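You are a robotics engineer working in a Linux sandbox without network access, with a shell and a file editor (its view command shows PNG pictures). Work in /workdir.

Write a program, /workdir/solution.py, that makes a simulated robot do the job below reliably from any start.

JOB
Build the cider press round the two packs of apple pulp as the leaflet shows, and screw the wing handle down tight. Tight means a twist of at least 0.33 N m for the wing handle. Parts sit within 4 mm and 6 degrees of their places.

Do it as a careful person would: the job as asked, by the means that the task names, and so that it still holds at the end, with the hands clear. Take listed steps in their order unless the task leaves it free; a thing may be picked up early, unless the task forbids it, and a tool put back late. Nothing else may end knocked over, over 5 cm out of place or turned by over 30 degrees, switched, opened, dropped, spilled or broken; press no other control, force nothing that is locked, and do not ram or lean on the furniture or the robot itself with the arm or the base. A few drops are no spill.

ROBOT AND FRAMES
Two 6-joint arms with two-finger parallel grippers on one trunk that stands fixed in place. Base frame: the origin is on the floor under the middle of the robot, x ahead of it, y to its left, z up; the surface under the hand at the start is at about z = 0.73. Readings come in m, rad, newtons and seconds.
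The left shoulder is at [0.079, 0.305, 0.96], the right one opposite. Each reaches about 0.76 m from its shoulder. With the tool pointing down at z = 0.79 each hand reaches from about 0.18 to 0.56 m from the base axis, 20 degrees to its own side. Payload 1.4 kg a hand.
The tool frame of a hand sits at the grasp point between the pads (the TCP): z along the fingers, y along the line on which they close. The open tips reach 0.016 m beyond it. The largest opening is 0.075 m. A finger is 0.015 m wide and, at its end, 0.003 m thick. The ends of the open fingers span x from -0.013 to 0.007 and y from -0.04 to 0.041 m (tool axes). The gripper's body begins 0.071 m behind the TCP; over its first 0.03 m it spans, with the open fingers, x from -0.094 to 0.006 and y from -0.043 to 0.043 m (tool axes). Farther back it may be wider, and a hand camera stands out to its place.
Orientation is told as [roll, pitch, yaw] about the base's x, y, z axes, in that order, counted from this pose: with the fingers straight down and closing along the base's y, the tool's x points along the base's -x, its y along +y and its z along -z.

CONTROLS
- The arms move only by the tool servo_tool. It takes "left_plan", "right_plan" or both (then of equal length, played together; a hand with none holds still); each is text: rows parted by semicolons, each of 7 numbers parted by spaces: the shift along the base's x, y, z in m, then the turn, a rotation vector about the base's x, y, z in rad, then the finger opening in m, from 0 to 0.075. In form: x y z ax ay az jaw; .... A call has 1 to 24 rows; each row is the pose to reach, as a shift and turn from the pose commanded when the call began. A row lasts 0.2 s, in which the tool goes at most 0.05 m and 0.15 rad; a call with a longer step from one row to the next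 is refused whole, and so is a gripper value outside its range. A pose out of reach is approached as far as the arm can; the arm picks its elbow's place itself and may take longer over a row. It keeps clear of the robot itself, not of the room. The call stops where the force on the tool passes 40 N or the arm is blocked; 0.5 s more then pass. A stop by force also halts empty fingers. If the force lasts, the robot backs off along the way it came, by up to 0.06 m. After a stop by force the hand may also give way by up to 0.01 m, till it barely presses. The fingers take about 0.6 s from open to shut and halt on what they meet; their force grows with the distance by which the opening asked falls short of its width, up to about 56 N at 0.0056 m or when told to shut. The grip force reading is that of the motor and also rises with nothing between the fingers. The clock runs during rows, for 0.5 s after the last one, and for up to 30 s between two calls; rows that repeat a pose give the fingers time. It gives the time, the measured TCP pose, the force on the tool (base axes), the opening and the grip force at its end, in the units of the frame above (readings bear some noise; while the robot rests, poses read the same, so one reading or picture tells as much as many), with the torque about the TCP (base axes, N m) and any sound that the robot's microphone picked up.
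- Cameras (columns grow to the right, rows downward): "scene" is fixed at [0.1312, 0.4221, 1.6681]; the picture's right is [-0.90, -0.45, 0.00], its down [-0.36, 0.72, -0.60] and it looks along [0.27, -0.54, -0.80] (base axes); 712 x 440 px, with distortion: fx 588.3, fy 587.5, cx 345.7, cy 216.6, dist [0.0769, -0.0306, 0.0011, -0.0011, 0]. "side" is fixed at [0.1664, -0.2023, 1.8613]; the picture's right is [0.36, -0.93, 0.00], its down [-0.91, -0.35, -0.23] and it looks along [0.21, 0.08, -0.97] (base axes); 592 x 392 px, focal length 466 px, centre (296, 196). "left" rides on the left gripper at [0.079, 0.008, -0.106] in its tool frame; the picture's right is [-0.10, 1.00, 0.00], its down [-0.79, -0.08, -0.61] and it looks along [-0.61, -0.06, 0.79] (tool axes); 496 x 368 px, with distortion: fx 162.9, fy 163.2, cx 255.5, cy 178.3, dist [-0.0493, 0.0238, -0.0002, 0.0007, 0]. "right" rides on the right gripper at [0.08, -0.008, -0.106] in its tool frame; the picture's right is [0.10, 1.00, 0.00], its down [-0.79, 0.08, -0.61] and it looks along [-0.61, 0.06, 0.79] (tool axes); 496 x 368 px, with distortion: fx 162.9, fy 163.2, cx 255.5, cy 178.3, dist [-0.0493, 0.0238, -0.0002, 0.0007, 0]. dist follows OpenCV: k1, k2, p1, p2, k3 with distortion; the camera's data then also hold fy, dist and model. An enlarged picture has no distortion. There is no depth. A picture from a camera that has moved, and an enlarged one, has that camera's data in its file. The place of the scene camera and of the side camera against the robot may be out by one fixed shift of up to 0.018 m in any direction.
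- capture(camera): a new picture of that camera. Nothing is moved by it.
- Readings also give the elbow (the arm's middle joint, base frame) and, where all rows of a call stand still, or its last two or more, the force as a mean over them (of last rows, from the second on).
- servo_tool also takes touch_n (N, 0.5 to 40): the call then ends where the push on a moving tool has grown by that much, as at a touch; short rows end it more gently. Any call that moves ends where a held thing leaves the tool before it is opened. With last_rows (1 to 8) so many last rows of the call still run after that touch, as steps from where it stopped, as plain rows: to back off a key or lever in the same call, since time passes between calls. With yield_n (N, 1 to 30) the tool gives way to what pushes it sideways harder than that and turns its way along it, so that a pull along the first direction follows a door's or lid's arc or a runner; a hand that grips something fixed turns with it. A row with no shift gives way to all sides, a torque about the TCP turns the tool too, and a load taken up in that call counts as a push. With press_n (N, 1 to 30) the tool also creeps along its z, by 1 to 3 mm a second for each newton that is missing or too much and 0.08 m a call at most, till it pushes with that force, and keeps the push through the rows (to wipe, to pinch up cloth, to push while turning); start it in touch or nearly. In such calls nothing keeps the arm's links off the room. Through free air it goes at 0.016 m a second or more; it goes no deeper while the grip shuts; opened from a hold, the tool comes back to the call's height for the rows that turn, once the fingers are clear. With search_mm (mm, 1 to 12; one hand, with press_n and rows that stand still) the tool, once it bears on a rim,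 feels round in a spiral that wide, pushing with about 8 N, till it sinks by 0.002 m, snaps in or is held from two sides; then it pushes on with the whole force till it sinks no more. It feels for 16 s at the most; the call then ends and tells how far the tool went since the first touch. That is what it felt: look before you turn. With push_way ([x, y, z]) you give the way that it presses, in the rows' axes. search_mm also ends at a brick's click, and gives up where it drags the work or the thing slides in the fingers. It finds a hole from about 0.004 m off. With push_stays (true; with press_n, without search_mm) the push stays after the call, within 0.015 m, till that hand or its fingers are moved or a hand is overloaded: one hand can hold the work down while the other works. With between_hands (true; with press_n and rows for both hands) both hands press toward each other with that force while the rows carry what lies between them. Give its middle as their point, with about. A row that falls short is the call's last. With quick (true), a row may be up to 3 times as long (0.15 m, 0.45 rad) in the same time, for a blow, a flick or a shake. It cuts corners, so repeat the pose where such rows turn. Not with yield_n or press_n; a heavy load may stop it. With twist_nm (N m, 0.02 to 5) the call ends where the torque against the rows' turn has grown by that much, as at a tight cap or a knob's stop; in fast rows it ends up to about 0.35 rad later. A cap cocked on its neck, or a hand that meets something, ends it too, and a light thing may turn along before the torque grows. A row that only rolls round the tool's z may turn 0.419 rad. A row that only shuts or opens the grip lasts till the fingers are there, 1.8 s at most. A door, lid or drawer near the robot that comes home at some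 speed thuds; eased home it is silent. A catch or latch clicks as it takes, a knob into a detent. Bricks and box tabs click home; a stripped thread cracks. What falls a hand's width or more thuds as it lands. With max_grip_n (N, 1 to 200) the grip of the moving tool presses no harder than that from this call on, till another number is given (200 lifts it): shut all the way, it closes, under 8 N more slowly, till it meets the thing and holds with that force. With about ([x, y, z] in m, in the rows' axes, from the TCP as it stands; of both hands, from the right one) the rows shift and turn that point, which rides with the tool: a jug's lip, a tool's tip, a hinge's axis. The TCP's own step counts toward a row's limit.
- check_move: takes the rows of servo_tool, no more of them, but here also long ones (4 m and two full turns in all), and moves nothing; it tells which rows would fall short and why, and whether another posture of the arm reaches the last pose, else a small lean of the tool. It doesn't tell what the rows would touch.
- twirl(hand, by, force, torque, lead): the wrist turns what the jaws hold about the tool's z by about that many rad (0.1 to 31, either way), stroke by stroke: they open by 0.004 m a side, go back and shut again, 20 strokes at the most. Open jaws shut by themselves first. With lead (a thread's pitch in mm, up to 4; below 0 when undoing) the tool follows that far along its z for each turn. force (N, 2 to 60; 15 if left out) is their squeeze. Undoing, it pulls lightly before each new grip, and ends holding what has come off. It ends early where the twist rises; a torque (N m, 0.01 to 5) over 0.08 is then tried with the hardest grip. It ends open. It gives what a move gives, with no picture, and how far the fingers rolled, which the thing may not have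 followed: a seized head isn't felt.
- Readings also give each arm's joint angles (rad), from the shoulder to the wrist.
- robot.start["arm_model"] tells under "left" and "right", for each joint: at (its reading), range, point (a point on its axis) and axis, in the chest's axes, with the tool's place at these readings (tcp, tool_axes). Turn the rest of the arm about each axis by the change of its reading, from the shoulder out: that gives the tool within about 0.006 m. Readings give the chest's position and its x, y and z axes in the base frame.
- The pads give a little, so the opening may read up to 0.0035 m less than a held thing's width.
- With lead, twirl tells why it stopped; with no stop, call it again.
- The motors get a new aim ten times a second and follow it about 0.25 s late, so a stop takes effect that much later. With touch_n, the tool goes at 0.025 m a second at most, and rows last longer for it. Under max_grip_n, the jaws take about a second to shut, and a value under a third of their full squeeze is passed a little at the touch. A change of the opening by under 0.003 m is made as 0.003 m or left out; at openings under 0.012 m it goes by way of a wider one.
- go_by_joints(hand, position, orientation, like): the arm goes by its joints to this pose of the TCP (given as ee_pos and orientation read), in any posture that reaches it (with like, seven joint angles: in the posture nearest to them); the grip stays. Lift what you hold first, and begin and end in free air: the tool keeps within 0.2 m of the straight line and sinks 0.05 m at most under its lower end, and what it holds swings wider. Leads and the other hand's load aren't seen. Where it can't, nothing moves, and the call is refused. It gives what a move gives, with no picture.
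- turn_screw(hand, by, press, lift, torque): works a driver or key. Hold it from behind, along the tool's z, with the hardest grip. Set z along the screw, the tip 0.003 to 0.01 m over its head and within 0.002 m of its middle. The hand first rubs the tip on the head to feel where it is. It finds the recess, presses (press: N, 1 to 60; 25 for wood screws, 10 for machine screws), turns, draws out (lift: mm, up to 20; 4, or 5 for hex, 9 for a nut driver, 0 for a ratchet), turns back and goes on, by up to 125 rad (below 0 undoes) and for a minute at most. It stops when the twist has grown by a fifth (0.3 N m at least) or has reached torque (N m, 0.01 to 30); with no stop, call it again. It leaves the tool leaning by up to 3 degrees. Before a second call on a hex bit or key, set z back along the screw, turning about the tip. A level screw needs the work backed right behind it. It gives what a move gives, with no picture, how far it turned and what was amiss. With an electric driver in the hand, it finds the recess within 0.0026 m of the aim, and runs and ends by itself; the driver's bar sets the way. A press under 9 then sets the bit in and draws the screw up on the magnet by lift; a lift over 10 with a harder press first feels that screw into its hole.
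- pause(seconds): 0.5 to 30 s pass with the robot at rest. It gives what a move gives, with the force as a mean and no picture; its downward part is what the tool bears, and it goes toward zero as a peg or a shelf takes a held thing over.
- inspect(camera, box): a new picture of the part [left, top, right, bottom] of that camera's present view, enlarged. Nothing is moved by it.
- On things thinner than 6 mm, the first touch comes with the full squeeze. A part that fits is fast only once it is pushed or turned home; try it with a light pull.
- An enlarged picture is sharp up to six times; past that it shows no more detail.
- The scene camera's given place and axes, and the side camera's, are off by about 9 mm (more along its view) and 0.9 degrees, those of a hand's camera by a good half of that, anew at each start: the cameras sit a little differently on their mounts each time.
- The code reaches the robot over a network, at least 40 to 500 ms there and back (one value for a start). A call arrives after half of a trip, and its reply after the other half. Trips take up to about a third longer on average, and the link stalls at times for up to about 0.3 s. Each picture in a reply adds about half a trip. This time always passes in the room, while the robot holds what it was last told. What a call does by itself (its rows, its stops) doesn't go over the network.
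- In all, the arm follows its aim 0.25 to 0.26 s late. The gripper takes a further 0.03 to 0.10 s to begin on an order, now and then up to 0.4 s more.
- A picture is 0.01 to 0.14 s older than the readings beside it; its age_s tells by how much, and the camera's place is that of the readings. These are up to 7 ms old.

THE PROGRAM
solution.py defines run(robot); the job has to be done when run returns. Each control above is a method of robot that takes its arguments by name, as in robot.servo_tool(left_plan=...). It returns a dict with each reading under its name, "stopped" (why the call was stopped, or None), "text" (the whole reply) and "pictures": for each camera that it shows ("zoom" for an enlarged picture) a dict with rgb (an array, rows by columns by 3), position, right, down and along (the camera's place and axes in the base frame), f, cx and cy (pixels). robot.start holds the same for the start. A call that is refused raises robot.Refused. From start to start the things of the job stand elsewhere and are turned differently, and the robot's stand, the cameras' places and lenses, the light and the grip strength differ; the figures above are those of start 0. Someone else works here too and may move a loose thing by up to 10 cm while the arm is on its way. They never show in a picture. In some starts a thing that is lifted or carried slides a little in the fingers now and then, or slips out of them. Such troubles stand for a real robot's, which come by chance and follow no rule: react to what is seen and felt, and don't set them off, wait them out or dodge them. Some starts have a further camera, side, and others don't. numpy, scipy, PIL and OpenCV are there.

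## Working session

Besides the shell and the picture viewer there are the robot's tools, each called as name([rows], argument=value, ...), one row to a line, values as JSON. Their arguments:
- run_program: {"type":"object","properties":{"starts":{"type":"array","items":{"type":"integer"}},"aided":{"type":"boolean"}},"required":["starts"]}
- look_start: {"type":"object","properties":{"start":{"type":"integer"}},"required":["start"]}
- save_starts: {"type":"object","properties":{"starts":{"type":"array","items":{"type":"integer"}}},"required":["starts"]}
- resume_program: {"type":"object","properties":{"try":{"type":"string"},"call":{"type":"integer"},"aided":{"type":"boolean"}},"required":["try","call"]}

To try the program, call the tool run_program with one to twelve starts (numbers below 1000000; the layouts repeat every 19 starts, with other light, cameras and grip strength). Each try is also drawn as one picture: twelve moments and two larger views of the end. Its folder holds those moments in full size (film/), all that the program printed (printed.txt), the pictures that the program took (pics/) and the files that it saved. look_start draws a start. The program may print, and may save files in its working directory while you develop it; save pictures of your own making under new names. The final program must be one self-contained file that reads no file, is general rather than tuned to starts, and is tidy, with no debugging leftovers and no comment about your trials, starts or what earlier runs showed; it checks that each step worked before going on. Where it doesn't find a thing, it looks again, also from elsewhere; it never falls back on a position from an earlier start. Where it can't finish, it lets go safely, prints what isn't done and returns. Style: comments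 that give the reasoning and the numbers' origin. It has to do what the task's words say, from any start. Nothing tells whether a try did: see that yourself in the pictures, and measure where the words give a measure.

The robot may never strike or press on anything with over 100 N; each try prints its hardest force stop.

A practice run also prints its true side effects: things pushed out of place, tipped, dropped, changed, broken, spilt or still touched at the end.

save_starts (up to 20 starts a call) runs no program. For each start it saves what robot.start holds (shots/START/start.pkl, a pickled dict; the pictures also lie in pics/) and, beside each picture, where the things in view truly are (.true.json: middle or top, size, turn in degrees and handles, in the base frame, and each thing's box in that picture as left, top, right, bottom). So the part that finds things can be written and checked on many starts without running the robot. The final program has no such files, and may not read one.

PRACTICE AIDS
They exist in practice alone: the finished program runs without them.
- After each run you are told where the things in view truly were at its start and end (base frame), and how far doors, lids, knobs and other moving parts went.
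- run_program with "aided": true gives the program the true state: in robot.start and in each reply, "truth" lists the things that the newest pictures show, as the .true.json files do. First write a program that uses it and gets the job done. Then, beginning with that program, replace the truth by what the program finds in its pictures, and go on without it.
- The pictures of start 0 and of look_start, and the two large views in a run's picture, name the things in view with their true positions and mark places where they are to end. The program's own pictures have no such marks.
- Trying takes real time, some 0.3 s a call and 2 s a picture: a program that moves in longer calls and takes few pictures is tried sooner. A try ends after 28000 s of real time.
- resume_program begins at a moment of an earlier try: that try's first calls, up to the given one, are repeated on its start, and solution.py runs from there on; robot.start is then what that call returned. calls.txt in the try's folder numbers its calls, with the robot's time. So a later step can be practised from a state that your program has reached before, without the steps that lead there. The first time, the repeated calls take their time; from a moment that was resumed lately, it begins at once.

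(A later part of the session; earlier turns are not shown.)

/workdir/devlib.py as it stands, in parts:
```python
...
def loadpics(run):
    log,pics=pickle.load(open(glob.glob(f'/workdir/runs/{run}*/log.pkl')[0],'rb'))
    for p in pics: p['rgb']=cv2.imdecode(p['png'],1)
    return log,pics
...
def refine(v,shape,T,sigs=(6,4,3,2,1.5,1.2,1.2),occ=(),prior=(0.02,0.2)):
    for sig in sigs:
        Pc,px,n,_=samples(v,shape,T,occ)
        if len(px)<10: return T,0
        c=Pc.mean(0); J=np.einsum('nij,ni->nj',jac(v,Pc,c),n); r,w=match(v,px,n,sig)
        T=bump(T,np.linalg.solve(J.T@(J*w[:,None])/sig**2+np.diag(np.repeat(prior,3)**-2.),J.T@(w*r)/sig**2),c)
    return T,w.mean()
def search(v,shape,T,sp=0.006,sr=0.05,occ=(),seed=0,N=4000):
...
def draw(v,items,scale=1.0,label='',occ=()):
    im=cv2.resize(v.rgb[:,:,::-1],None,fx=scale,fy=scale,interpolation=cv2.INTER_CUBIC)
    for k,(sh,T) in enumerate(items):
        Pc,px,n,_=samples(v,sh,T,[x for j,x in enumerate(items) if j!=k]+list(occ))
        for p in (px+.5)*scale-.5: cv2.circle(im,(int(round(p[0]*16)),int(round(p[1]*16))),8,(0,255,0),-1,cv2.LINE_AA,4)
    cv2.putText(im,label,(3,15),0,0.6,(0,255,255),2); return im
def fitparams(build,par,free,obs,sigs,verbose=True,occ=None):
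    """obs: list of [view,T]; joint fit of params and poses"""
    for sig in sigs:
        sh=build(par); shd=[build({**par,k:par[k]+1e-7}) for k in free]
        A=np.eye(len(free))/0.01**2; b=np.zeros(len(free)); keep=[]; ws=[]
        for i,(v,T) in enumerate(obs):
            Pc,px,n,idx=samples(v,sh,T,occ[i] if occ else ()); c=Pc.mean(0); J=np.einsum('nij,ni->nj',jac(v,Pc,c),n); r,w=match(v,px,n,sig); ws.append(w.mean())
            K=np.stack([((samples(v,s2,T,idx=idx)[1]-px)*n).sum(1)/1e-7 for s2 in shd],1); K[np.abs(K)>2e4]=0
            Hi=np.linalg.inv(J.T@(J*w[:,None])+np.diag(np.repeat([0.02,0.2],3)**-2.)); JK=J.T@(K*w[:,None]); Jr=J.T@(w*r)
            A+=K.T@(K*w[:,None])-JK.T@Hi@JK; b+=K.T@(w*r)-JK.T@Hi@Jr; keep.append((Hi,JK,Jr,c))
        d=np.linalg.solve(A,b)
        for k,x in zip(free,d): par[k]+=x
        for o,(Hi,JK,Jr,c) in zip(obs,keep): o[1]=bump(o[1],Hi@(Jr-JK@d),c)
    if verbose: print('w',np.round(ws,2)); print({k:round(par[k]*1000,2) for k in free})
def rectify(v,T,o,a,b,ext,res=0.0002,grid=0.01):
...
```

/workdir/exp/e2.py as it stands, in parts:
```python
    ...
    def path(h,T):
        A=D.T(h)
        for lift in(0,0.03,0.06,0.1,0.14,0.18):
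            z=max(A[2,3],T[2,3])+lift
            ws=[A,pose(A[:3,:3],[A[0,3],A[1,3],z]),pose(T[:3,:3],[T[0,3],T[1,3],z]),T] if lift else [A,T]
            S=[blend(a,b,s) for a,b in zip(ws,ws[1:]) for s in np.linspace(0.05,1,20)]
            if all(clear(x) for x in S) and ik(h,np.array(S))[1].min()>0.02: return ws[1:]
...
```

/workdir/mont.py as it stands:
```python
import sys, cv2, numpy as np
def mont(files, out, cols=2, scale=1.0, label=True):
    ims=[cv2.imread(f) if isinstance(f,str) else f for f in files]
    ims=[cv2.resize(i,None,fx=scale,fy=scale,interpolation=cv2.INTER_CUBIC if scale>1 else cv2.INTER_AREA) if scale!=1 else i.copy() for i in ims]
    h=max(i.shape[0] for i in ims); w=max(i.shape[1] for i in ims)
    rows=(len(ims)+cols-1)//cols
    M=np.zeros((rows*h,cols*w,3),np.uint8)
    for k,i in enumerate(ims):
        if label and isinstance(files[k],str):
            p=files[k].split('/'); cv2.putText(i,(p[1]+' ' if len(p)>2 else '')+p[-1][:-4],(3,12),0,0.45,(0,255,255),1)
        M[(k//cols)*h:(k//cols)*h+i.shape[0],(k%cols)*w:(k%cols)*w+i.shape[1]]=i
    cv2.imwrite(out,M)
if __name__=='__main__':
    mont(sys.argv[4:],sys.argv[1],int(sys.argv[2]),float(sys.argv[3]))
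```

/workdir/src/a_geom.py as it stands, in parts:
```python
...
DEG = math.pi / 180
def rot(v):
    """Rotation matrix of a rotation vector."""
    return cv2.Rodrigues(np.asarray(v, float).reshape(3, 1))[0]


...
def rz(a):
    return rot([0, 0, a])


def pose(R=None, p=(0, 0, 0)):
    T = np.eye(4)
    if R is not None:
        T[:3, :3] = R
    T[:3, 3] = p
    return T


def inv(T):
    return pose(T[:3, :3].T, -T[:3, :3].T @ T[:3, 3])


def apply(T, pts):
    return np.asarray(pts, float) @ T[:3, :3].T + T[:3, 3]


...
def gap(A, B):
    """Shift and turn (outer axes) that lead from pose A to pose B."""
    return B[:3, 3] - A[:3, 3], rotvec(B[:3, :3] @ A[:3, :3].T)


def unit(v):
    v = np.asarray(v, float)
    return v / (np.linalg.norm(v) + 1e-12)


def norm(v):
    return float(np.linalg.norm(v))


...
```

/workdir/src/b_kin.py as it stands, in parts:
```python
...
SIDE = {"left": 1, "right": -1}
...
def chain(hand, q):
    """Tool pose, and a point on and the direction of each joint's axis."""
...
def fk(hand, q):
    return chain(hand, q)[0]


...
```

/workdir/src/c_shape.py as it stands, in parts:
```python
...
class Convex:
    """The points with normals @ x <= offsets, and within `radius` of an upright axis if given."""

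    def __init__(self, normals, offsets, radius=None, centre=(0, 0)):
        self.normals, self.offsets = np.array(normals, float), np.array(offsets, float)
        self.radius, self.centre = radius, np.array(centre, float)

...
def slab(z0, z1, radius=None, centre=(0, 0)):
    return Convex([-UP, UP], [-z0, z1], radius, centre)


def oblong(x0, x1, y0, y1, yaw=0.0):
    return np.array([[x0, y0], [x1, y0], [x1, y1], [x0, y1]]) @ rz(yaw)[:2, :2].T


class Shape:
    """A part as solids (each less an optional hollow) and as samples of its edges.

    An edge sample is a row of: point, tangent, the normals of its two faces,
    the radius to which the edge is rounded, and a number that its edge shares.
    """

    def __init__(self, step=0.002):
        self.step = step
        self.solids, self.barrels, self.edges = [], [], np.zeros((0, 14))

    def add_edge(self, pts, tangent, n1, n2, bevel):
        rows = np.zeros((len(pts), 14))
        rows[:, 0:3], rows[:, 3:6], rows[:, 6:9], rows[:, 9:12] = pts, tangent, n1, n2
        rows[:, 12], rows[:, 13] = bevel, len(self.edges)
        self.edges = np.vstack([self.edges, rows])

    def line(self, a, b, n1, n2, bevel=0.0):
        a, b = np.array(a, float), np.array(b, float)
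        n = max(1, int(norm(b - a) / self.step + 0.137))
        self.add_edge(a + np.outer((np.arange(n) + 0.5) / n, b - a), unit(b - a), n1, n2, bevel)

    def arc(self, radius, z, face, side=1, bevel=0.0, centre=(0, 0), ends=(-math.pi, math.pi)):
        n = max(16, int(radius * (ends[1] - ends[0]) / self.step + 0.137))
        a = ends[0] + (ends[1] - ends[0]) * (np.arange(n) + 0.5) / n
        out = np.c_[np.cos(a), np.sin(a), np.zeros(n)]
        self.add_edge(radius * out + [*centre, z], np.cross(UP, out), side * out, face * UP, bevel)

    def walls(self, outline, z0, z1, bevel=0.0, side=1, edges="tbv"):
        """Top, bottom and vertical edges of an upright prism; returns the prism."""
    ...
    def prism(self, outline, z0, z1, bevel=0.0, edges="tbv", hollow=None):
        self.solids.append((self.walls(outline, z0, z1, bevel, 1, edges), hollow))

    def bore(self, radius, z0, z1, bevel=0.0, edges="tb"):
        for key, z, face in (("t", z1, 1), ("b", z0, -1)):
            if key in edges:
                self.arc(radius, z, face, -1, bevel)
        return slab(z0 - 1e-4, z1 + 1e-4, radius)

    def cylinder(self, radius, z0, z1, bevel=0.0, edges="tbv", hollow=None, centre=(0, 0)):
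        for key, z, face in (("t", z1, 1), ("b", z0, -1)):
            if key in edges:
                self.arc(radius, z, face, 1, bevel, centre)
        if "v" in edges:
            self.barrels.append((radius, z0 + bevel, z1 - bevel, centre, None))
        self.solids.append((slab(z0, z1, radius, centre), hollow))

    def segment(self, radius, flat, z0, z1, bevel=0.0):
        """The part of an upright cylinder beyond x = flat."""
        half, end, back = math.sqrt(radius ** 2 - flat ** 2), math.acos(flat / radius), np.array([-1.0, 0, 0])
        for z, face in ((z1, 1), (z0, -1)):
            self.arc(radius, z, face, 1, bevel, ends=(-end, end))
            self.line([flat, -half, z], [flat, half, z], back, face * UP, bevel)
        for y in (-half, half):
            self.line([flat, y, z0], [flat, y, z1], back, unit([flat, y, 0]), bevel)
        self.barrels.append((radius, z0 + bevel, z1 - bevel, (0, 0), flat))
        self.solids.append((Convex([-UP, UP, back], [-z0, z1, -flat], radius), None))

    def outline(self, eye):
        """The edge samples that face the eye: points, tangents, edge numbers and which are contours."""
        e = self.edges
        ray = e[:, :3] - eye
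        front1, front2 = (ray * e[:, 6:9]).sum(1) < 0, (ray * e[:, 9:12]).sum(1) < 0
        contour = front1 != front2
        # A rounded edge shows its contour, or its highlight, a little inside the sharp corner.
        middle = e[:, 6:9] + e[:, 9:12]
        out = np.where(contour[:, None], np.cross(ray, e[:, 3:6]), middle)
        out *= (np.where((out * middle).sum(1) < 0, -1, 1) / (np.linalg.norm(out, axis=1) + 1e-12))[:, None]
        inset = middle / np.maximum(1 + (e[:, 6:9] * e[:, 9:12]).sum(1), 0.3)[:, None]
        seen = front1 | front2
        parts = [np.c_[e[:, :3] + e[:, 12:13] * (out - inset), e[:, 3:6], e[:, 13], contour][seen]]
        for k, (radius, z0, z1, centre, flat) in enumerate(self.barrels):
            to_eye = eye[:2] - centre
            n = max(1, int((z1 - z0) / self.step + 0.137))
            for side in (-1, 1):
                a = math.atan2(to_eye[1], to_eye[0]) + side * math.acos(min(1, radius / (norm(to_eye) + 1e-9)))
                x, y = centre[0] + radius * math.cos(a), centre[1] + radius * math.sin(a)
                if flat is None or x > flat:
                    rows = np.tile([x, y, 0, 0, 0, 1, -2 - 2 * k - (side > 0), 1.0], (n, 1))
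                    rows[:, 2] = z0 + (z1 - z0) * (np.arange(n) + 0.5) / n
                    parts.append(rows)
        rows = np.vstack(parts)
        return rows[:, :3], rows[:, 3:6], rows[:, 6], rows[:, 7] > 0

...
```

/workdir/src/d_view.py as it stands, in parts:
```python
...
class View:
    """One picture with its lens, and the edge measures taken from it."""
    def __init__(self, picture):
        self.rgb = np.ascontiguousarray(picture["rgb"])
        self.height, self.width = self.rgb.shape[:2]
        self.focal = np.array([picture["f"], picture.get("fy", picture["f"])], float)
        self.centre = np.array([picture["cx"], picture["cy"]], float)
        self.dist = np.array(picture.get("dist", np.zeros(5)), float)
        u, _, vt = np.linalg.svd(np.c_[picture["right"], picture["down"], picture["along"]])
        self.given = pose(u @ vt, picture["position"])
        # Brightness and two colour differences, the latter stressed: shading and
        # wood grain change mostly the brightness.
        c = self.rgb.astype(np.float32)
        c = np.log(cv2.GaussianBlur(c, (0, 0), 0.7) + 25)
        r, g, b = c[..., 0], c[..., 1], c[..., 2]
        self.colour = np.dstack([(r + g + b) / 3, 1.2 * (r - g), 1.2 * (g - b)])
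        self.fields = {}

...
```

View /tmp/a.png

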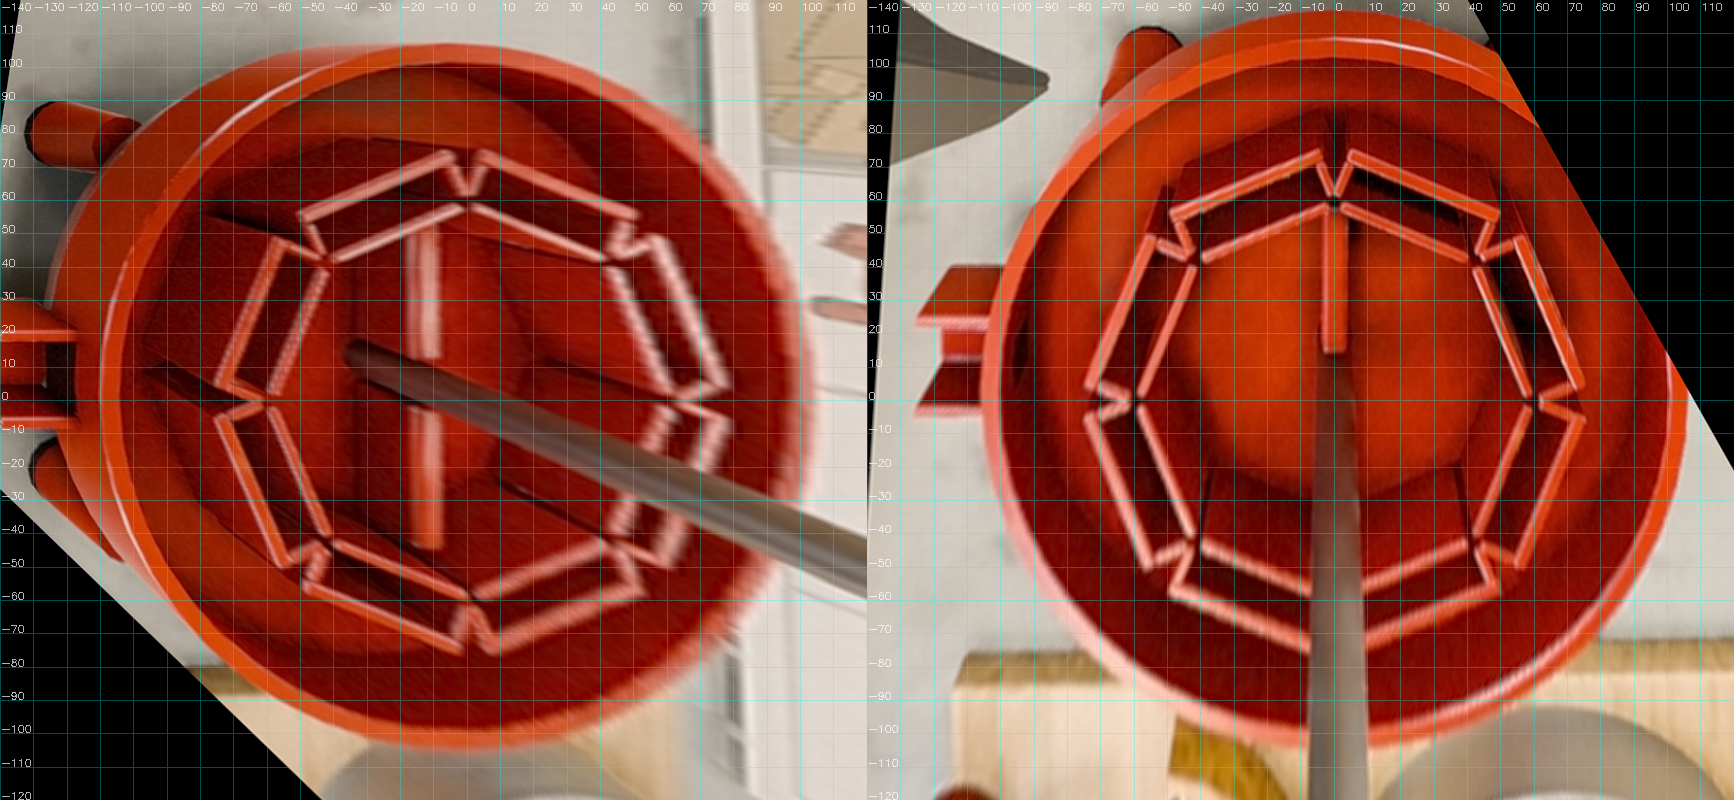

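```bash
cd /workdir; cat > /tmp/p1.py <<'EOF'
import sys; sys.path.insert(0,'/workdir')
from devlib import *
def pan(p):
    s=Shape(0.003)
    s.arc(p['ri'],p['zr'],1,-1,0.001)
    s.cylinder(p['ro'],p['zb'],p['zr'],0.001,hollow=slab(p['zf'],1,p['ri']))
    s.cylinder(p['rs'],p['zf'],p['zt'],0.003,edges='tv')
    for k in range(8):
        a=(k+.5)*np.pi/4
        h=s.walls(oblong(p['i0'],p['i1'],-p['iw'],p['iw'],a),p['zf'],p['zs']+1e-5,0.0006,-1,'t')
        s.prism(oblong(p['o0'],p['o1'],-p['ow'],p['ow'],a),p['zf'],p['zs'],0.0006,'t',h)
    for sg in(-1,1):
        s.prism(oblong(-p['bw'],p['bw'],p['b0'],p['b1'],(sg+1)*np.pi/2),p['zf'],p['bz'],0.0008,'t')
    h=s.walls(oblong(-p['sx']-1e-5,-0.1,-p['si'],p['si']),p['sf'],p['sz']+1e-5,0.0008,-1,'')
    s.prism(oblong(-p['sx'],-0.1,-p['sw'],p['sw']),p['sb'],p['sz'],0.0008,'tbv',h)
    for k in range(4):
        a=(k+.5)*np.pi/2
        s.cylinder(p['fr'],p['f0'],p['f1'],0,'b',centre=(p['fR']*np.cos(a),p['fR']*np.sin(a)))
    return s
par=dict(ri=.101,ro=.107,zr=.043,zb=.0265,zf=.028,rs=.0058,zt=.215,i0=.0555,i1=.0675,iw=.0222,o0=.053,o1=.0705,ow=.0245,zs=.0453,bw=.0035,b0=.007,b1=.052,bz=.037,
 sx=.132,sw=.015,si=.012,sb=.018,sf=.021,sz=.033,fr=.012,f0=0.0,f1=.026,fR=.098)
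if __name__=='__main__':
    log,pics=loadpics('005')
    Tp=pose(rz(-5*DEG),[0.5085,-0.133,0.73]); ims=[]; obs=[]
    for i,p in enumerate(pics):
        if p['tag']=='pan' and p['box']:
            v=View(p); T,w=search(v,pan(par),inv(v.given)@Tp); obs.append([v,T]); print(i,round(w,2),end='; ')
    log,pics=loadpics('004')
    for i,p in enumerate(pics):
        if 'pan' in p['tag']:
            v=View(p); T,w=search(v,pan(par),inv(v.given)@Tp,0.01,0.015); obs.append([v,T]); print(i,round(w,2),end='; ')
    fitparams(pan,par,['ri','zr','zb','rs','zs','bz','sw','sb','sz','fr','f0','fR'],obs,[6,6,5,4,4,3,3,3,2,2])
    for o in obs: o[1]=max(refine(o[0],pan(par),o[1],(3,2,1.5,1.2,1.2)),search(o[0],pan(par),o[1],0.004,0.03),key=lambda a:a[1])[0]
    fitparams(pan,par,[k for k in par if k not in('ro','zt','zf','si','sf','f1')],obs,[2,2,2,1.5,1.5,1.2,1.2,1.2])
    mont([draw(v,[(pan(par),T)],1.25 if v.width<500 else 620/v.width) for v,T in obs[:16:4]+obs[-2:]],'/tmp/a.png',3)
    pickle.dump((par,[o[1] for o in obs]),open('/tmp/pan.pkl','wb'))
EOF
sed -i 's/print({k:round(par\[k\]\*1000,2) for k in free})/print({k:round(float(par[k])*1000,2) for k in free})/' devlib.py
time python3 /tmp/p1.py
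```

```text
1 0.54; 3 0.55; 5 0.54; 7 0.59; 9 0.53; 11 0.55; 13 0.52; 15 0.54; 17 0.57; 19 0.58; 21 0.57; 23 0.54; 25 0.59; 27 0.55; 89 0.63; 91 0.58; 93 0.6; 95 0.58; 97 0.63; 99 0.61; 101 0.63; 103 0.64; 0 0.64; 8 0.68; w [0.68 0.67 0.66 0.7  0.67 0.68 0.66 0.68 0.69 0.7  0.69 0.67 0.7  0.66 0.73 0.71 0.71 0.71 0.73 0.74 0.74 0.75 0.74 0.74]
{'ri': 100.7, 'zr': 42.23, 'zb': 26.05, 'rs': 5.88, 'zs': 44.35, 'bz': 37.88, 'sw': 14.92, 'sb': 18.92, 'sz': 34.33, 'fr': 13.73, 'f0': -2.52, 'fR': 98.9}
w [0.62 0.69 0.64 0.67 0.67 0.71 0.69 0.65 0.72 0.72 0.72 0.7  0.74 0.66 0.74 0.69 0.73 0.71 0.74 0.77 0.76 0.76 0.74 0.75]
{'ri': 100.44, 'zr': 42.36, 'zb': 26.7, 'rs': 5.88, 'i0': 56.31, 'i1': 66.84, 'iw': 20.94, 'o0': 52.41, 'o1': 71.89, 'ow': 24.64, 'zs': 44.67, 'bw': 4.37, 'b0': 7.38, 'b1': 52.19, 'bz': 38.21, 'sx': 131.32, 'sw': 15.29, 'sb': 19.24, 'sz': 34.78, 'fr': 13.51, 'f0': -2.82, 'fR': 98.91}
real	0m30.690s
user	0m29.729s
sys	0m0.815s
```

View /tmp/a.png

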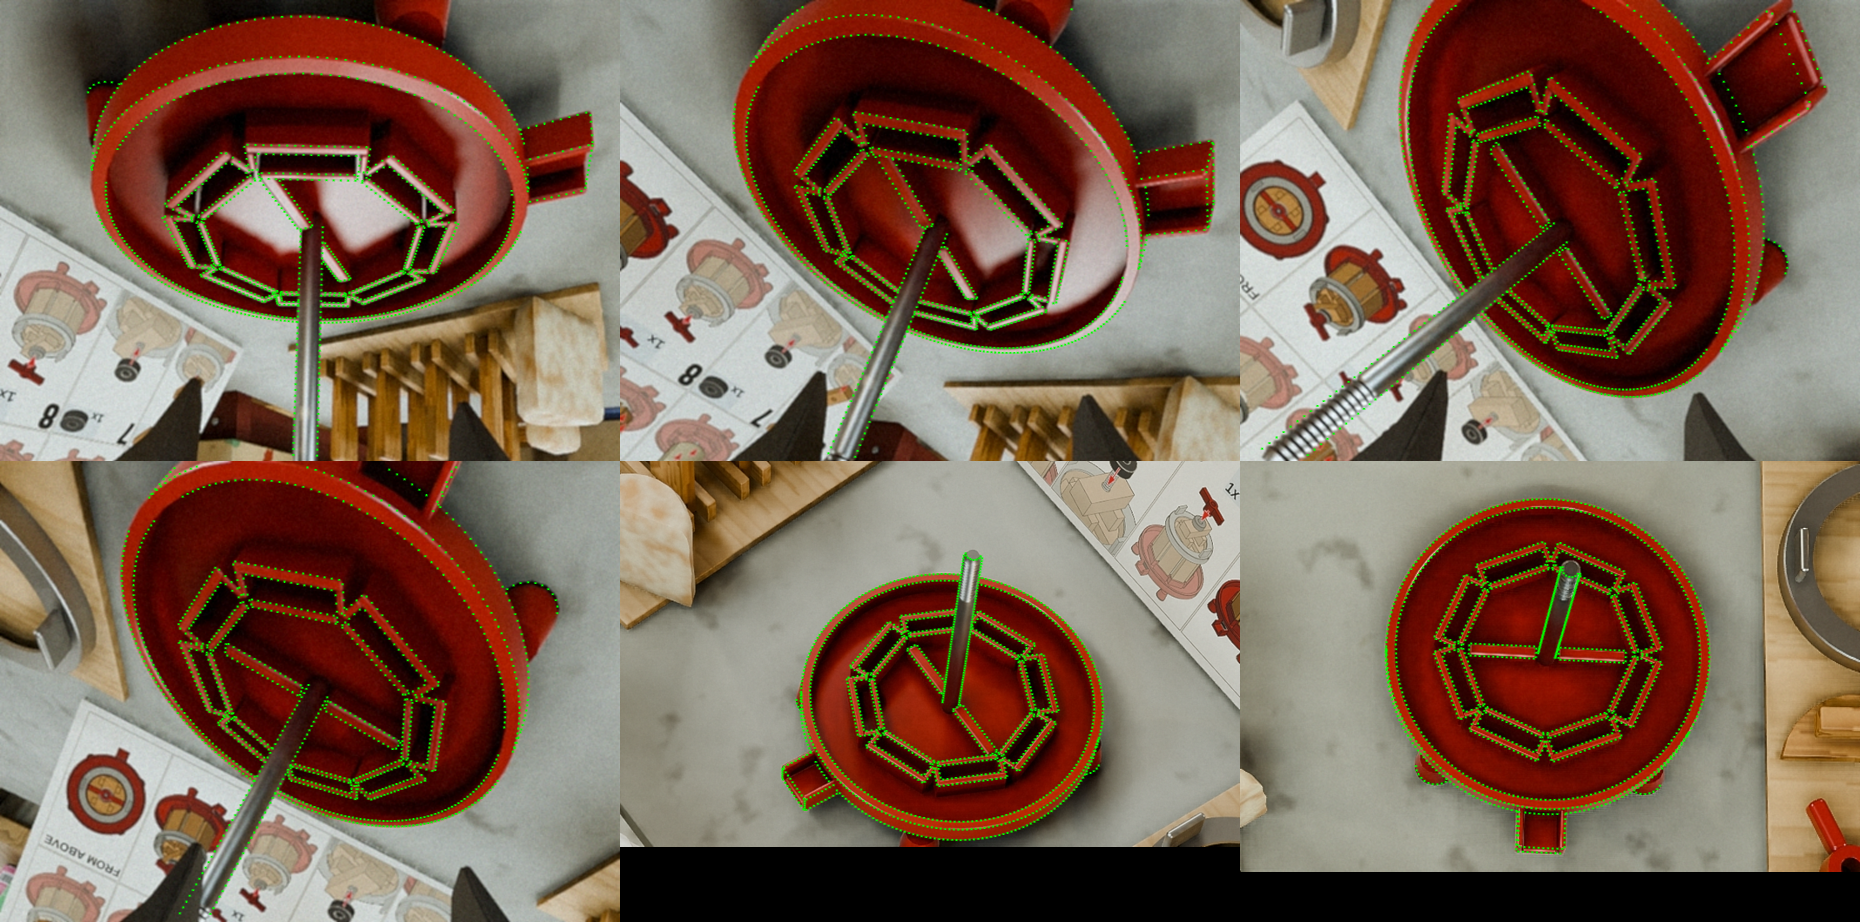

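```bash
cd /workdir; cat > /tmp/p3.py <<'EOF'
import sys; sys.path.insert(0,'/workdir')
from devlib import *
from scipy.optimize import least_squares
par,Ts=pickle.load(open('/tmp/pan.pkl','rb'))
log,pics=loadpics('005'); ps=[p for p in pics if p['tag']=='pan' and p['box']]
Tp=pose(rz(-5*DEG),[0.5085,-0.133,0.7328])
data={'left':[],'right':[]}
for p,T in zip(ps,Ts):
    v=View(p); h=p['cam']; C=Tp@inv(T); M=inv(p['T'][h])@v.given
    H=C@inv(M); d,w=gap(p['T'][h],H); R=H[:3,:3]
    print(h[0],np.round(p['q'][h],2),'d',np.round(d*1e3,1),'w',np.round(w/DEG,1),'tool d',np.round(R.T@d*1e3,1),'w',np.round(R.T@w/DEG,1))
    data[h].append((p['q'][h],C,M))
def grav(h,q):
    T,P,A=chain(h,q); ms=[((P[1]+P[2])/2,1.4,1),((P[2]+P[3])/2,0.98,2),((P[3]+P[4])/2,0.46,3),(P[4],0.4,4),(apply(T,[-0.044,0,-0.09]),0.7,5)]
    return np.array([sum(np.cross(c-P[j],[0,0,-9.81*m])@A[j] for c,m,k in ms if k>=j) for j in range(6)])
for h in('right',):
  for name,use in(('off',[0,1]),('off+grav',[0,1,2]),('off+gain',[0,1,3]),('all',[0,1,2,3])):
    def res(x):
        out=[];X=x.reshape(5,6)*np.array([k in use or k==4 for k in range(5)])[:,None]
        for q,C,M in data[h]:
            T=fk(h,q+X[0]+X[2]*grav(h,q)+X[3]*q)@M@pose(rot(X[1,3:]),X[1,:3]); T=pose(rz(X[4,5]),X[4,:3])@T
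            d,w=gap(T,C); out+=list(d/0.001)+list(w/0.004)
        return np.r_[out,x/np.r_[[.05]*6,[.005]*3,[.01]*3,[.03]*6,[.03]*6,[.001]*3,[.002]*3]]
    s=least_squares(res,np.zeros(30)); r=s.fun[:-30].reshape(-1,6)
    print(name,'rms',np.sqrt((r**2).mean(0))*[1,1,1,.23,.23,.23]); print(s.x.reshape(5,6)[use])
EOF
python3 /tmp/p3.py
```

```text
r [ 0.01  0.27  0.36 -1.05  0.63  0.84] d [-0.3 -1.7 -1.1] w [-0.2 -0.9  0.6] tool d [ 1.9 -0.7 -0.3] w [ 0.2 -0.2 -1. ]
r [ 0.52  0.11  0.67 -1.5  -0.2   0.2 ] d [-1.1 -3.1  0. ] w [-1.2 -0.4  0.5] tool d [ 2.4 -2.  -1.2] w [ 0.5  0.1 -1.2]
r [ 0.14  0.05  0.59 -1.15  0.43  1.48] d [ 1.2 -1.6  1.6] w [-0.7 -0.6  0.5] tool d [ 1.1 -1.7 -1.5] w [ 0.2  0.4 -0.9]
r [ 0.68  0.3   0.5  -1.33 -0.69 -1.14] d [-2.6 -3.4 -1.8] w [-1.2 -0.2  0.6] tool d [ 0.9 -4.5  0.2] w [ 0.1 -0.7 -1.2]
r [ 0.33  0.04  0.65 -1.34  0.15  0.61] d [-0.1 -2.3  0.4] w [-0.9 -0.5  0.7] tool d [ 1.6 -1.4 -1.1] w [ 0.4  0.2 -1.2]
r [ 0.53  0.23  0.47 -1.32 -0.24  0.02] d [-0.7 -4.2 -0.3] w [-1.  -0.3  0.4] tool d [ 2.5 -3.4 -0.5] w [ 0.6  0.  -1. ]
r [-0.13  0.49  0.28 -1.16  0.73 -0.5 ] d [-3.8 -0.2 -1.3] w [-0.2 -1.1  0.4] tool d [ 3.4 -2.1 -0.6] w [-0.3 -0.5 -1. ]
r [ 0.27  0.14  0.79 -1.76  0.18  0.03] d [-1.7 -3.5 -0.6] w [-0.9 -0.7  0.4] tool d [ 2.2 -2.5 -2. ] w [ 0.5 -0.2 -1.1]
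r [ 0.77  0.51  0.08 -0.9  -0.61 -0.  ] d [-0.6 -2.3  0. ] w [-1.1 -0.1  0.4] tool d [ 2.  -1.3  0.2] w [ 0.7  0.2 -1. ]
r [ 0.79  0.62 -0.13 -0.69 -0.66 -0.26] d [-0.7 -4.2 -0.3] w [-1.   0.1  0.5] tool d [ 2.9 -2.9  1.2] w [ 0.6  0.1 -0.9]
r [-0.08  0.18  0.54 -1.23  0.54 -0.7 ] d [-4.6  0.5 -0.7] w [-0.4 -1.   0.3] tool d [ 3.9 -2.  -1.4] w [-0.3 -0.6 -0.9]
r [ 0.08  0.27  0.39 -1.2   0.43 -0.13] d [-2.3 -3.3 -1.2] w [-0.5 -0.7  0.4] tool d [ 2.4 -3.  -1.6] w [ 0.3 -0.4 -0.8]
r [ 0.72  0.43  0.09 -0.86 -0.57 -0.43] d [-2.2 -2.1 -0.6] w [-1.  -0.   0.7] tool d [ 2.7 -1.6 -0.3] w [ 0.5 -0.2 -1.1]
r [ 0.1   0.29  0.21 -0.8   0.49  1.54] d [ 1.7 -0.7  0.4] w [-0.5 -0.7  0.6] tool d [ 0.8 -1.6 -0.3] w [ 0.2  0.3 -1. ]
l [-0.83  0.63 -0.27 -0.9   0.   -0.84] d [ 8.1  5.8 -9. ] w [ 3.5  1.6 -0.1] tool d [9.4 4.  8.7] w [2.1 3.1 0.7]
l [-0.92  0.36  0.39 -1.57  0.3   0.59] d [ 16.4  14.5 -10.9] w [4.2 1.1 0.3] tool d [-2.9 20.1 13.6] w [-3.1  2.1  2.2]
l [-0.6   0.48  0.26 -1.37 -0.45 -1.88] d [  0.1   2.6 -12.2] w [ 2.9  2.7 -0.3] tool d [ 3.3 -9.2  7.7] w [ 3.8 -0.6 -1. ]
l [-0.6   0.39  0.36 -1.52 -0.4  -0.74] d [ 7.9  2.4 -8.8] w [2.7 2.3 0. ] tool d [7.9 5.9 6.9] w [ 1.8  3.  -0.7]
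l [-1.02  0.36  0.22 -1.29  0.39 -0.05] d [15.   9.3 -6.9] w [ 4.2  0.6 -0.2] tool d [ 5.2 13.7 12.1] w [-1.   3.2  2.6]
l [-0.54  0.57 -0.02 -1.18 -0.3   1.06] d [ 11.3  11.5 -13.7] w [3.6 2.3 0.4] tool d [-14.3  12.8   9. ] w [-4.3  0.4 -0.4]
l [-0.66  0.39  0.11 -1.18 -0.13  0.59] d [ 14.1  12.1 -10.7] w [3.7 1.9 0.5] tool d [-7.9 17.8  9. ] w [-3.6  2.2  0.2]
l [-0.78  0.61 -0.11 -1.17  0.08  0.59] d [ 14.4  13.4 -10.1] w [4.  1.6 0.3] tool d [-6.  18.3 10.9] w [-3.4  2.3  1.1]
off rms [0.5118 0.8507 0.8516 0.2486 0.1186 0.1395]
[[-0.0028 -0.0013  0.0081 -0.008  -0.0061  0.0205]
 [-0.0014 -0.0012 -0.001  -0.0016  0.0009  0.0005]]
off+grav rms [0.5047 0.8074 0.4701 0.1097 0.1299 0.1663]
[[-0.0029 -0.016   0.0191 -0.0086 -0.0076  0.0202]
 [-0.0014 -0.0013 -0.0012 -0.0007  0.0023  0.0018]
 [-0.      0.0017 -0.0024  0.0048 -0.0165 -0.    ]]
off+gain rms [0.4552 0.8142 0.4796 0.0826 0.1396 0.1497]
[[-0.0049 -0.0102  0.0094 -0.0119 -0.0078  0.0202]
 [-0.0015 -0.0017 -0.0007  0.0007  0.0025  0.002 ]
 [ 0.0055  0.0139 -0.0008 -0.0053  0.0096 -0.0007]]
all rms [0.4562 0.8103 0.4662 0.0838 0.1345 0.1491]
[[-0.0049 -0.0228  0.0234 -0.0084 -0.0076  0.0201]
 [-0.0015 -0.0019 -0.0006  0.0007  0.0023  0.0019]
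 [-0.      0.0022 -0.0029  0.0088 -0.0024 -0.    ]
 [ 0.0059 -0.0011  0.0005  0.002   0.0086 -0.0007]]
```

```bash
cd /workdir
cat > /tmp/m.py <<'EOF'
import sys; sys.path.insert(0,'/workdir')
from devlib import *
log,pics=loadpics('005')
def im(i):
    a=pics[i]['rgb'][::-1,::-1,::-1].copy(); cv2.putText(a,str(i),(3,15),0,0.6,(0,255,255),2); return a
mont([im(i) for i in list(range(67,88,2))+[66]],'/tmp/a.png',4,0.9)
EOF
python3 /tmp/m.py
```

```text
(no output)
```

View /tmp/a.png

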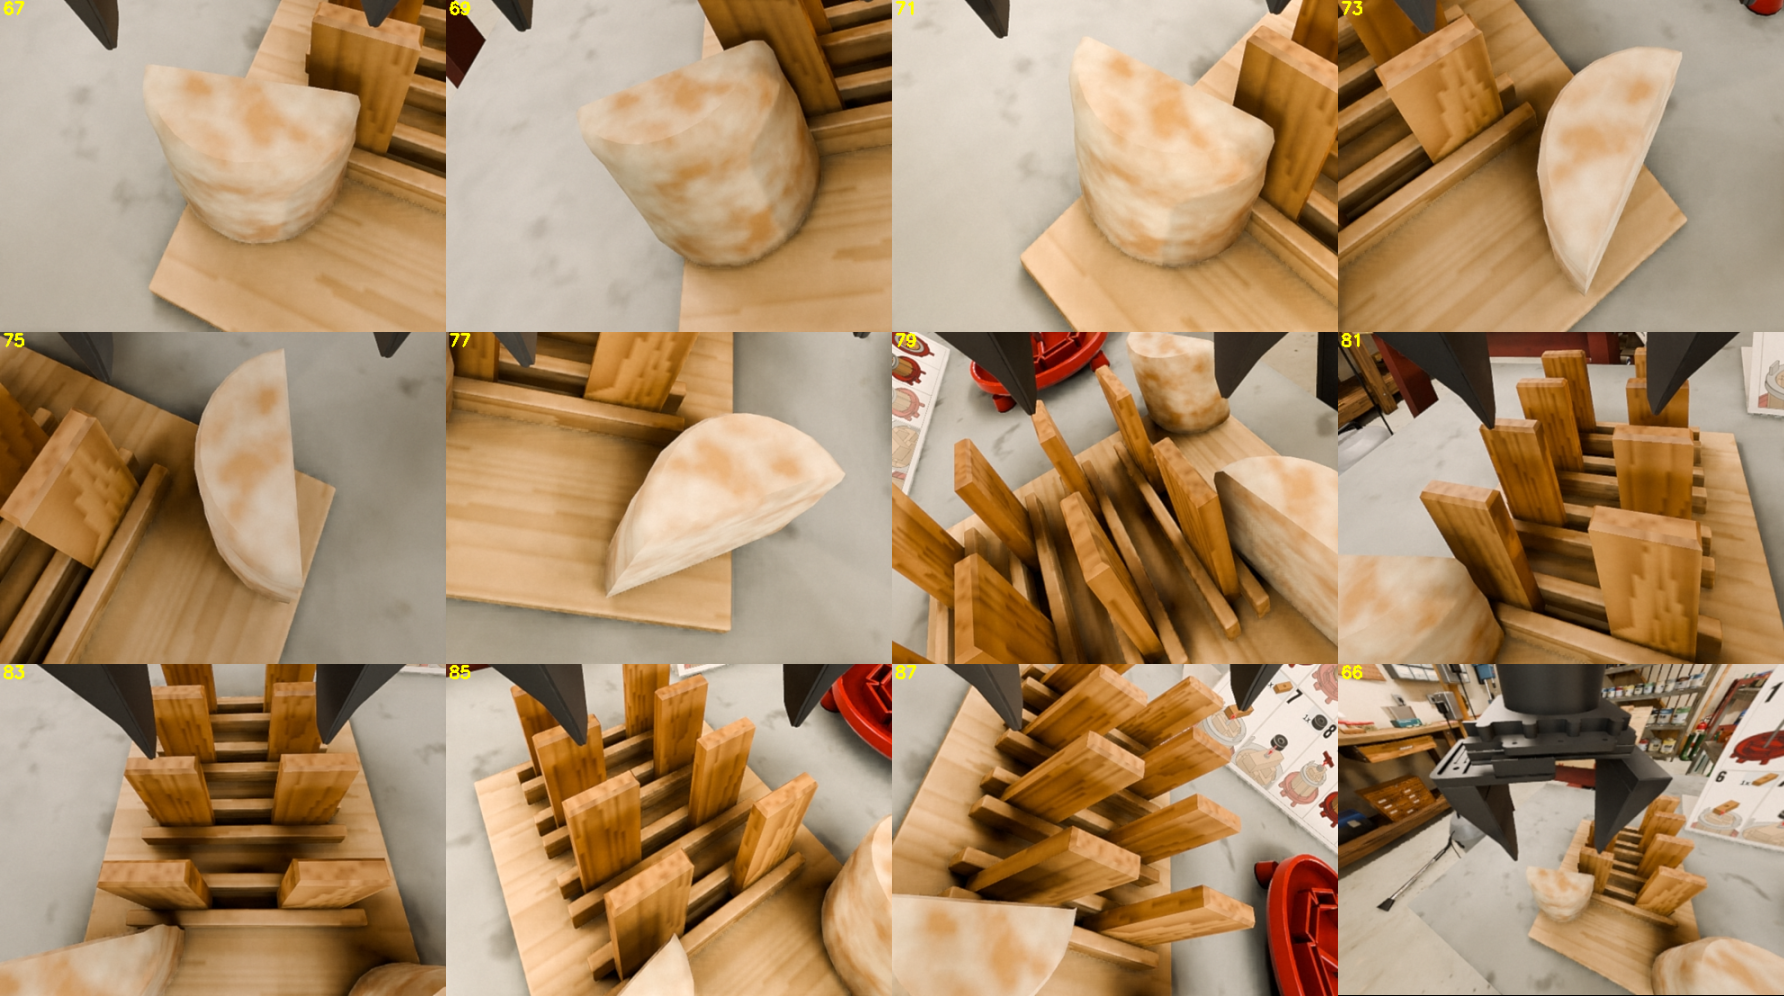

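```bash
cd /workdir; python3 - <<'EOF'
s=open('src/c_shape.py').read()
a=s.index('    def segment('); b=s.index('    def outline(')
s=s[:a]+'''    def loft(self, rings, bevel=0.0, crease=0.8):
        """A convex body through rings of corners (anticlockwise about the way they are stacked).

        Edges whose faces meet at less than `crease` rad count only as contours.
        """
        rings = np.array(rings, float)
        after = np.roll(rings, -1, 1)
        sides = np.cross(after[1:] - rings[:-1], rings[1:] - after[:-1])
        sides /= np.linalg.norm(sides, axis=2, keepdims=True)
        ends = [sign * unit(np.cross(rings[k], after[k]).sum(0)) for sign, k in ((-1, 0), (1, -1))]
        for i, j in np.ndindex(rings.shape[:2]):
            below = sides[i - 1, j] if i else ends[0]
            above = sides[i, j] if i < len(sides) else ends[1]
            edges = [(after[i, j], below, above)]
            if i < len(sides):
                edges.append((rings[i + 1, j], sides[i, j], sides[i, j - 1]))
            for end, n1, n2 in edges:
                self.line(rings[i, j], end, n1, n2, bevel, n1 @ n2 > math.cos(crease))
        normals = np.vstack([sides.reshape(-1, 3), ends])
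        self.solids.append((Convex(normals, (rings.reshape(-1, 3) @ normals.T).max(0) - 1e-4), None))

'''+s[b:]
s=s.replace('''the radius to which the edge is rounded, and a number that its edge shares.''','''the radius to which the edge is rounded, a number that its edge shares, and
    whether it is too soft to show other than as a contour.''')
s=s.replace('np.zeros((0, 14))','np.zeros((0, 15))').replace('np.zeros((len(pts), 14))','np.zeros((len(pts), 15))')
s=s.replace('def add_edge(self, pts, tangent, n1, n2, bevel):','def add_edge(self, pts, tangent, n1, n2, bevel, soft=False):')
s=s.replace('rows[:, 12], rows[:, 13] = bevel, len(self.edges)','rows[:, 12:] = bevel, len(self.edges), soft')
s=s.replace('def line(self, a, b, n1, n2, bevel=0.0):','def line(self, a, b, n1, n2, bevel=0.0, soft=False):').replace('unit(b - a), n1, n2, bevel)','unit(b - a), n1, n2, bevel, soft)')
s=s.replace('seen = front1 | front2','seen = contour | (front1 & (e[:, 14] == 0))')
s=s.replace('self.barrels.append((radius, z0 + bevel, z1 - bevel, centre, None))','self.barrels.append((radius, z0 + bevel, z1 - bevel, centre))')
s=s.replace('(radius, z0, z1, centre, flat) in','(radius, z0, z1, centre) in')
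s=s.replace('''                if flat is None or x > flat:
                    rows = np.tile([x, y, 0, 0, 0, 1, -2 - 2 * k - (side > 0), 1.0], (n, 1))
                    rows[:, 2] = z0 + (z1 - z0) * (np.arange(n) + 0.5) / n
                    parts.append(rows)
''','''                rows = np.tile([x, y, 0, 0, 0, 1, -2 - 2 * k - (side > 0), 1.0], (n, 1))
                rows[:, 2] = z0 + (z1 - z0) * (np.arange(n) + 0.5) / n
                parts.append(rows)
''')
s=s.replace(''', centre=(0, 0), ends=(-math.pi, math.pi)):
        n = max(16, int(radius * (ends[1] - ends[0]) / self.step + 0.137))
        a = ends[0] + (ends[1] - ends[0]) * (np.arange(n) + 0.5) / n''',''', centre=(0, 0)):
        n = max(16, int(2 * math.pi * radius / self.step + 0.137))
        a = 2 * math.pi * (np.arange(n) + 0.5) / n''')
s=s.replace('''class Shape:''','''def bow(radius, flat, z, facets):
    """Corners of the part of a circle beyond x = flat."""
    a = np.linspace(-1, 1, facets + 1) * math.acos(flat / radius)
    return np.c_[radius * np.cos(a), radius * np.sin(a), np.full(len(a), z)]


class Shape:''')
open('src/c_shape.py','w').write(s)
s=open('src/d_view.py').read()
s=s.replace("(0, 0), 0.7) + 25)","(0, 0), 0.7) + 60) * 1.35")
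open('src/d_view.py','w').write(s)
EOF
cat > /tmp/cal.py <<'EOF'
import sys; sys.path.insert(0,'/workdir')
from devlib import *
from scipy.optimize import least_squares
par,Ts=pickle.load(open('/tmp/pan.pkl','rb'))
log,pics=loadpics('005'); ps=[p for p in pics if p['tag']=='pan' and p['box']]
Tp=pose(rz(-5*DEG),[0.5085,-0.133,0.7328])
X={}
for h in SIDE:
    data=[(p['q'][h],Tp@inv(T),inv(p['T'][h])@View(p).given) for p,T in zip(ps,Ts) if p['cam']==h]
    def res(x):
        out=[]
        for q,C,M in data:
            d,w=gap(fk(h,q+x[:6])@M@pose(rot(x[9:]),x[6:9]),C); out+=list(d/0.001)+list(w/0.004)
        return np.r_[out,x/np.r_[[.05]*6,[.003]*3,[.005]*3]]
    X[h]=least_squares(res,np.zeros(12)).x
def campose(p):
    h=p['cam'];x=X[h]
    return fk(h,p['q'][h]+x[:6])@inv(p['T'][h])@View(p).given@pose(rot(x[9:]),x[6:9])
EOF
cat > /tmp/p4.py <<'EOF'
exec(open('/tmp/cal.py').read())
print(X)
def plate(p):
    s=Shape(); s.loft([bow(p['R'],p['f'],z,12) for z in(0,p['t'])],0.0003)
    s.prism(oblong(p['x0'],p['x1'],-p['w'],p['w']),p['t'],p['h'],0.001); return s
def hoop(p):
    s=Shape(0.003); s.cylinder(p['R'],0,p['t'],0.001,hollow=s.bore(p['r'],p['u'],p['t'],0.0003))
    for a in(0,np.pi): s.prism(oblong(-p['w'],p['w'],p['y0'],p['y1'],a),p['t'],p['h'],0.0012)
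    return s
def block(p):
    s=Shape(); s.prism(oblong(-p['l'],p['l'],-p['w'],p['w']),0,p['h'],0.0003,hollow=s.bore(p['r'],0,p['h'])); return s
def collar(p):
    s=Shape(); s.cylinder(p['R'],0,p['h'],0.0007,hollow=s.bore(p['r'],0,p['h'],0.0007)); return s
def wing(p):
    s=Shape(); s.cylinder(p['R'],0,p['h'],0.0007,hollow=s.bore(p['r'],0,p['h'],0.0005))
    for a in(0,np.pi): s.prism(oblong(-p['w'],p['w'],0.012,p['l'],a),p['z0'],p['z1'],0.0025)
    return s
def pack(p):
    s=Shape(0.003); s.loft([bow(p['R0'],p['f0'],0,10),bow(p['R1'],p['f1'],p['z1'],10),bow(p['R2'],p['f2'],p['z2'],10),bow(p['R3'],p['f3'],p['h'],10)]); return s
def at(c,yaw,off=0,z=0.739): return pose(rz(yaw*DEG),[c[0],c[1],z])@pose(None,[off,0,0])
jobs={'plate':(plate,dict(R=.0515,f=.0075,t=.013,x0=.018,x1=.036,w=.03,h=.037),['f','t','x0','x1','w'],[(i,at([.456,-.339] if i<35 else [.45,-.451],-3,-.0295)) for i in range(29,40,2)]),
'hoop':(hoop,dict(R=.0765,t=.019,r=.055,u=.016,w=.015,y0=.063,y1=.069,h=.041),['t','r','u','w','y0','y1'],[(i,at([.568,-.372],-3)) for i in (29,41,43,45,47,51)]),
'block':(block,dict(l=.046,w=.018,h=.024,r=.007),['w','h','r'],[(i,at([.579,-.486],-3)) for i in (47,49,51,37,41)]),
'collar':(collar,dict(R=.019,h=.014,r=.0072),['h','r'],[(i,at([.377,-.466],0)) for i in (53,55,57,37,39)]),
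}
ims=[]
for name,(b,par,free,lst) in jobs.items():
    obs=[]
    for i,T in lst:
        v=View(pics[i]); obs.append([v,refine(v,b(par),inv(campose(pics[i]))@T,(8,6,4),prior=(0.002,0.01))[0]])
    print(name); fitparams(b,par,free,obs,[6,5,4,4,3,3,2,2,1.5,1.5,1.2])
    ims+=[draw(v,[(b(par),T)]) for v,T in obs[:4]]
mont(ims,'/tmp/a.png',4,0.9)
EOF
python3 /tmp/p4.py
```

```text
{'left': array([ 0.0215,  0.0294, -0.0523,  0.0954,  0.0089, -0.031 ,  0.0026, -0.0011,  0.0101, -0.0093,  0.0017,  0.0006]), 'right': array([ 0.0015, -0.0048,  0.0101, -0.0071, -0.0073,  0.0169, -0.001 , -0.0007, -0.0011, -0.0009, -0.0004, -0.0001])}
plate
w [0.7  0.66 0.7  0.72 0.71 0.65]
{'f': 7.81, 't': 13.21, 'x0': 21.19, 'x1': 36.77, 'w': 29.8}
hoop
w [0.61 0.64 0.59 0.6  0.59 0.66]
{'t': 18.71, 'r': 55.54, 'u': 15.74, 'w': 15.5, 'y0': 63.41, 'y1': 68.68}
block
w [0.7  0.79 0.81 0.83 0.7 ]
{'w': 18.07, 'h': 23.66, 'r': 6.9}
collar
w [0.76 0.78 0.76 0.73 0.76]
{'h': 13.41, 'r': 6.49}
```

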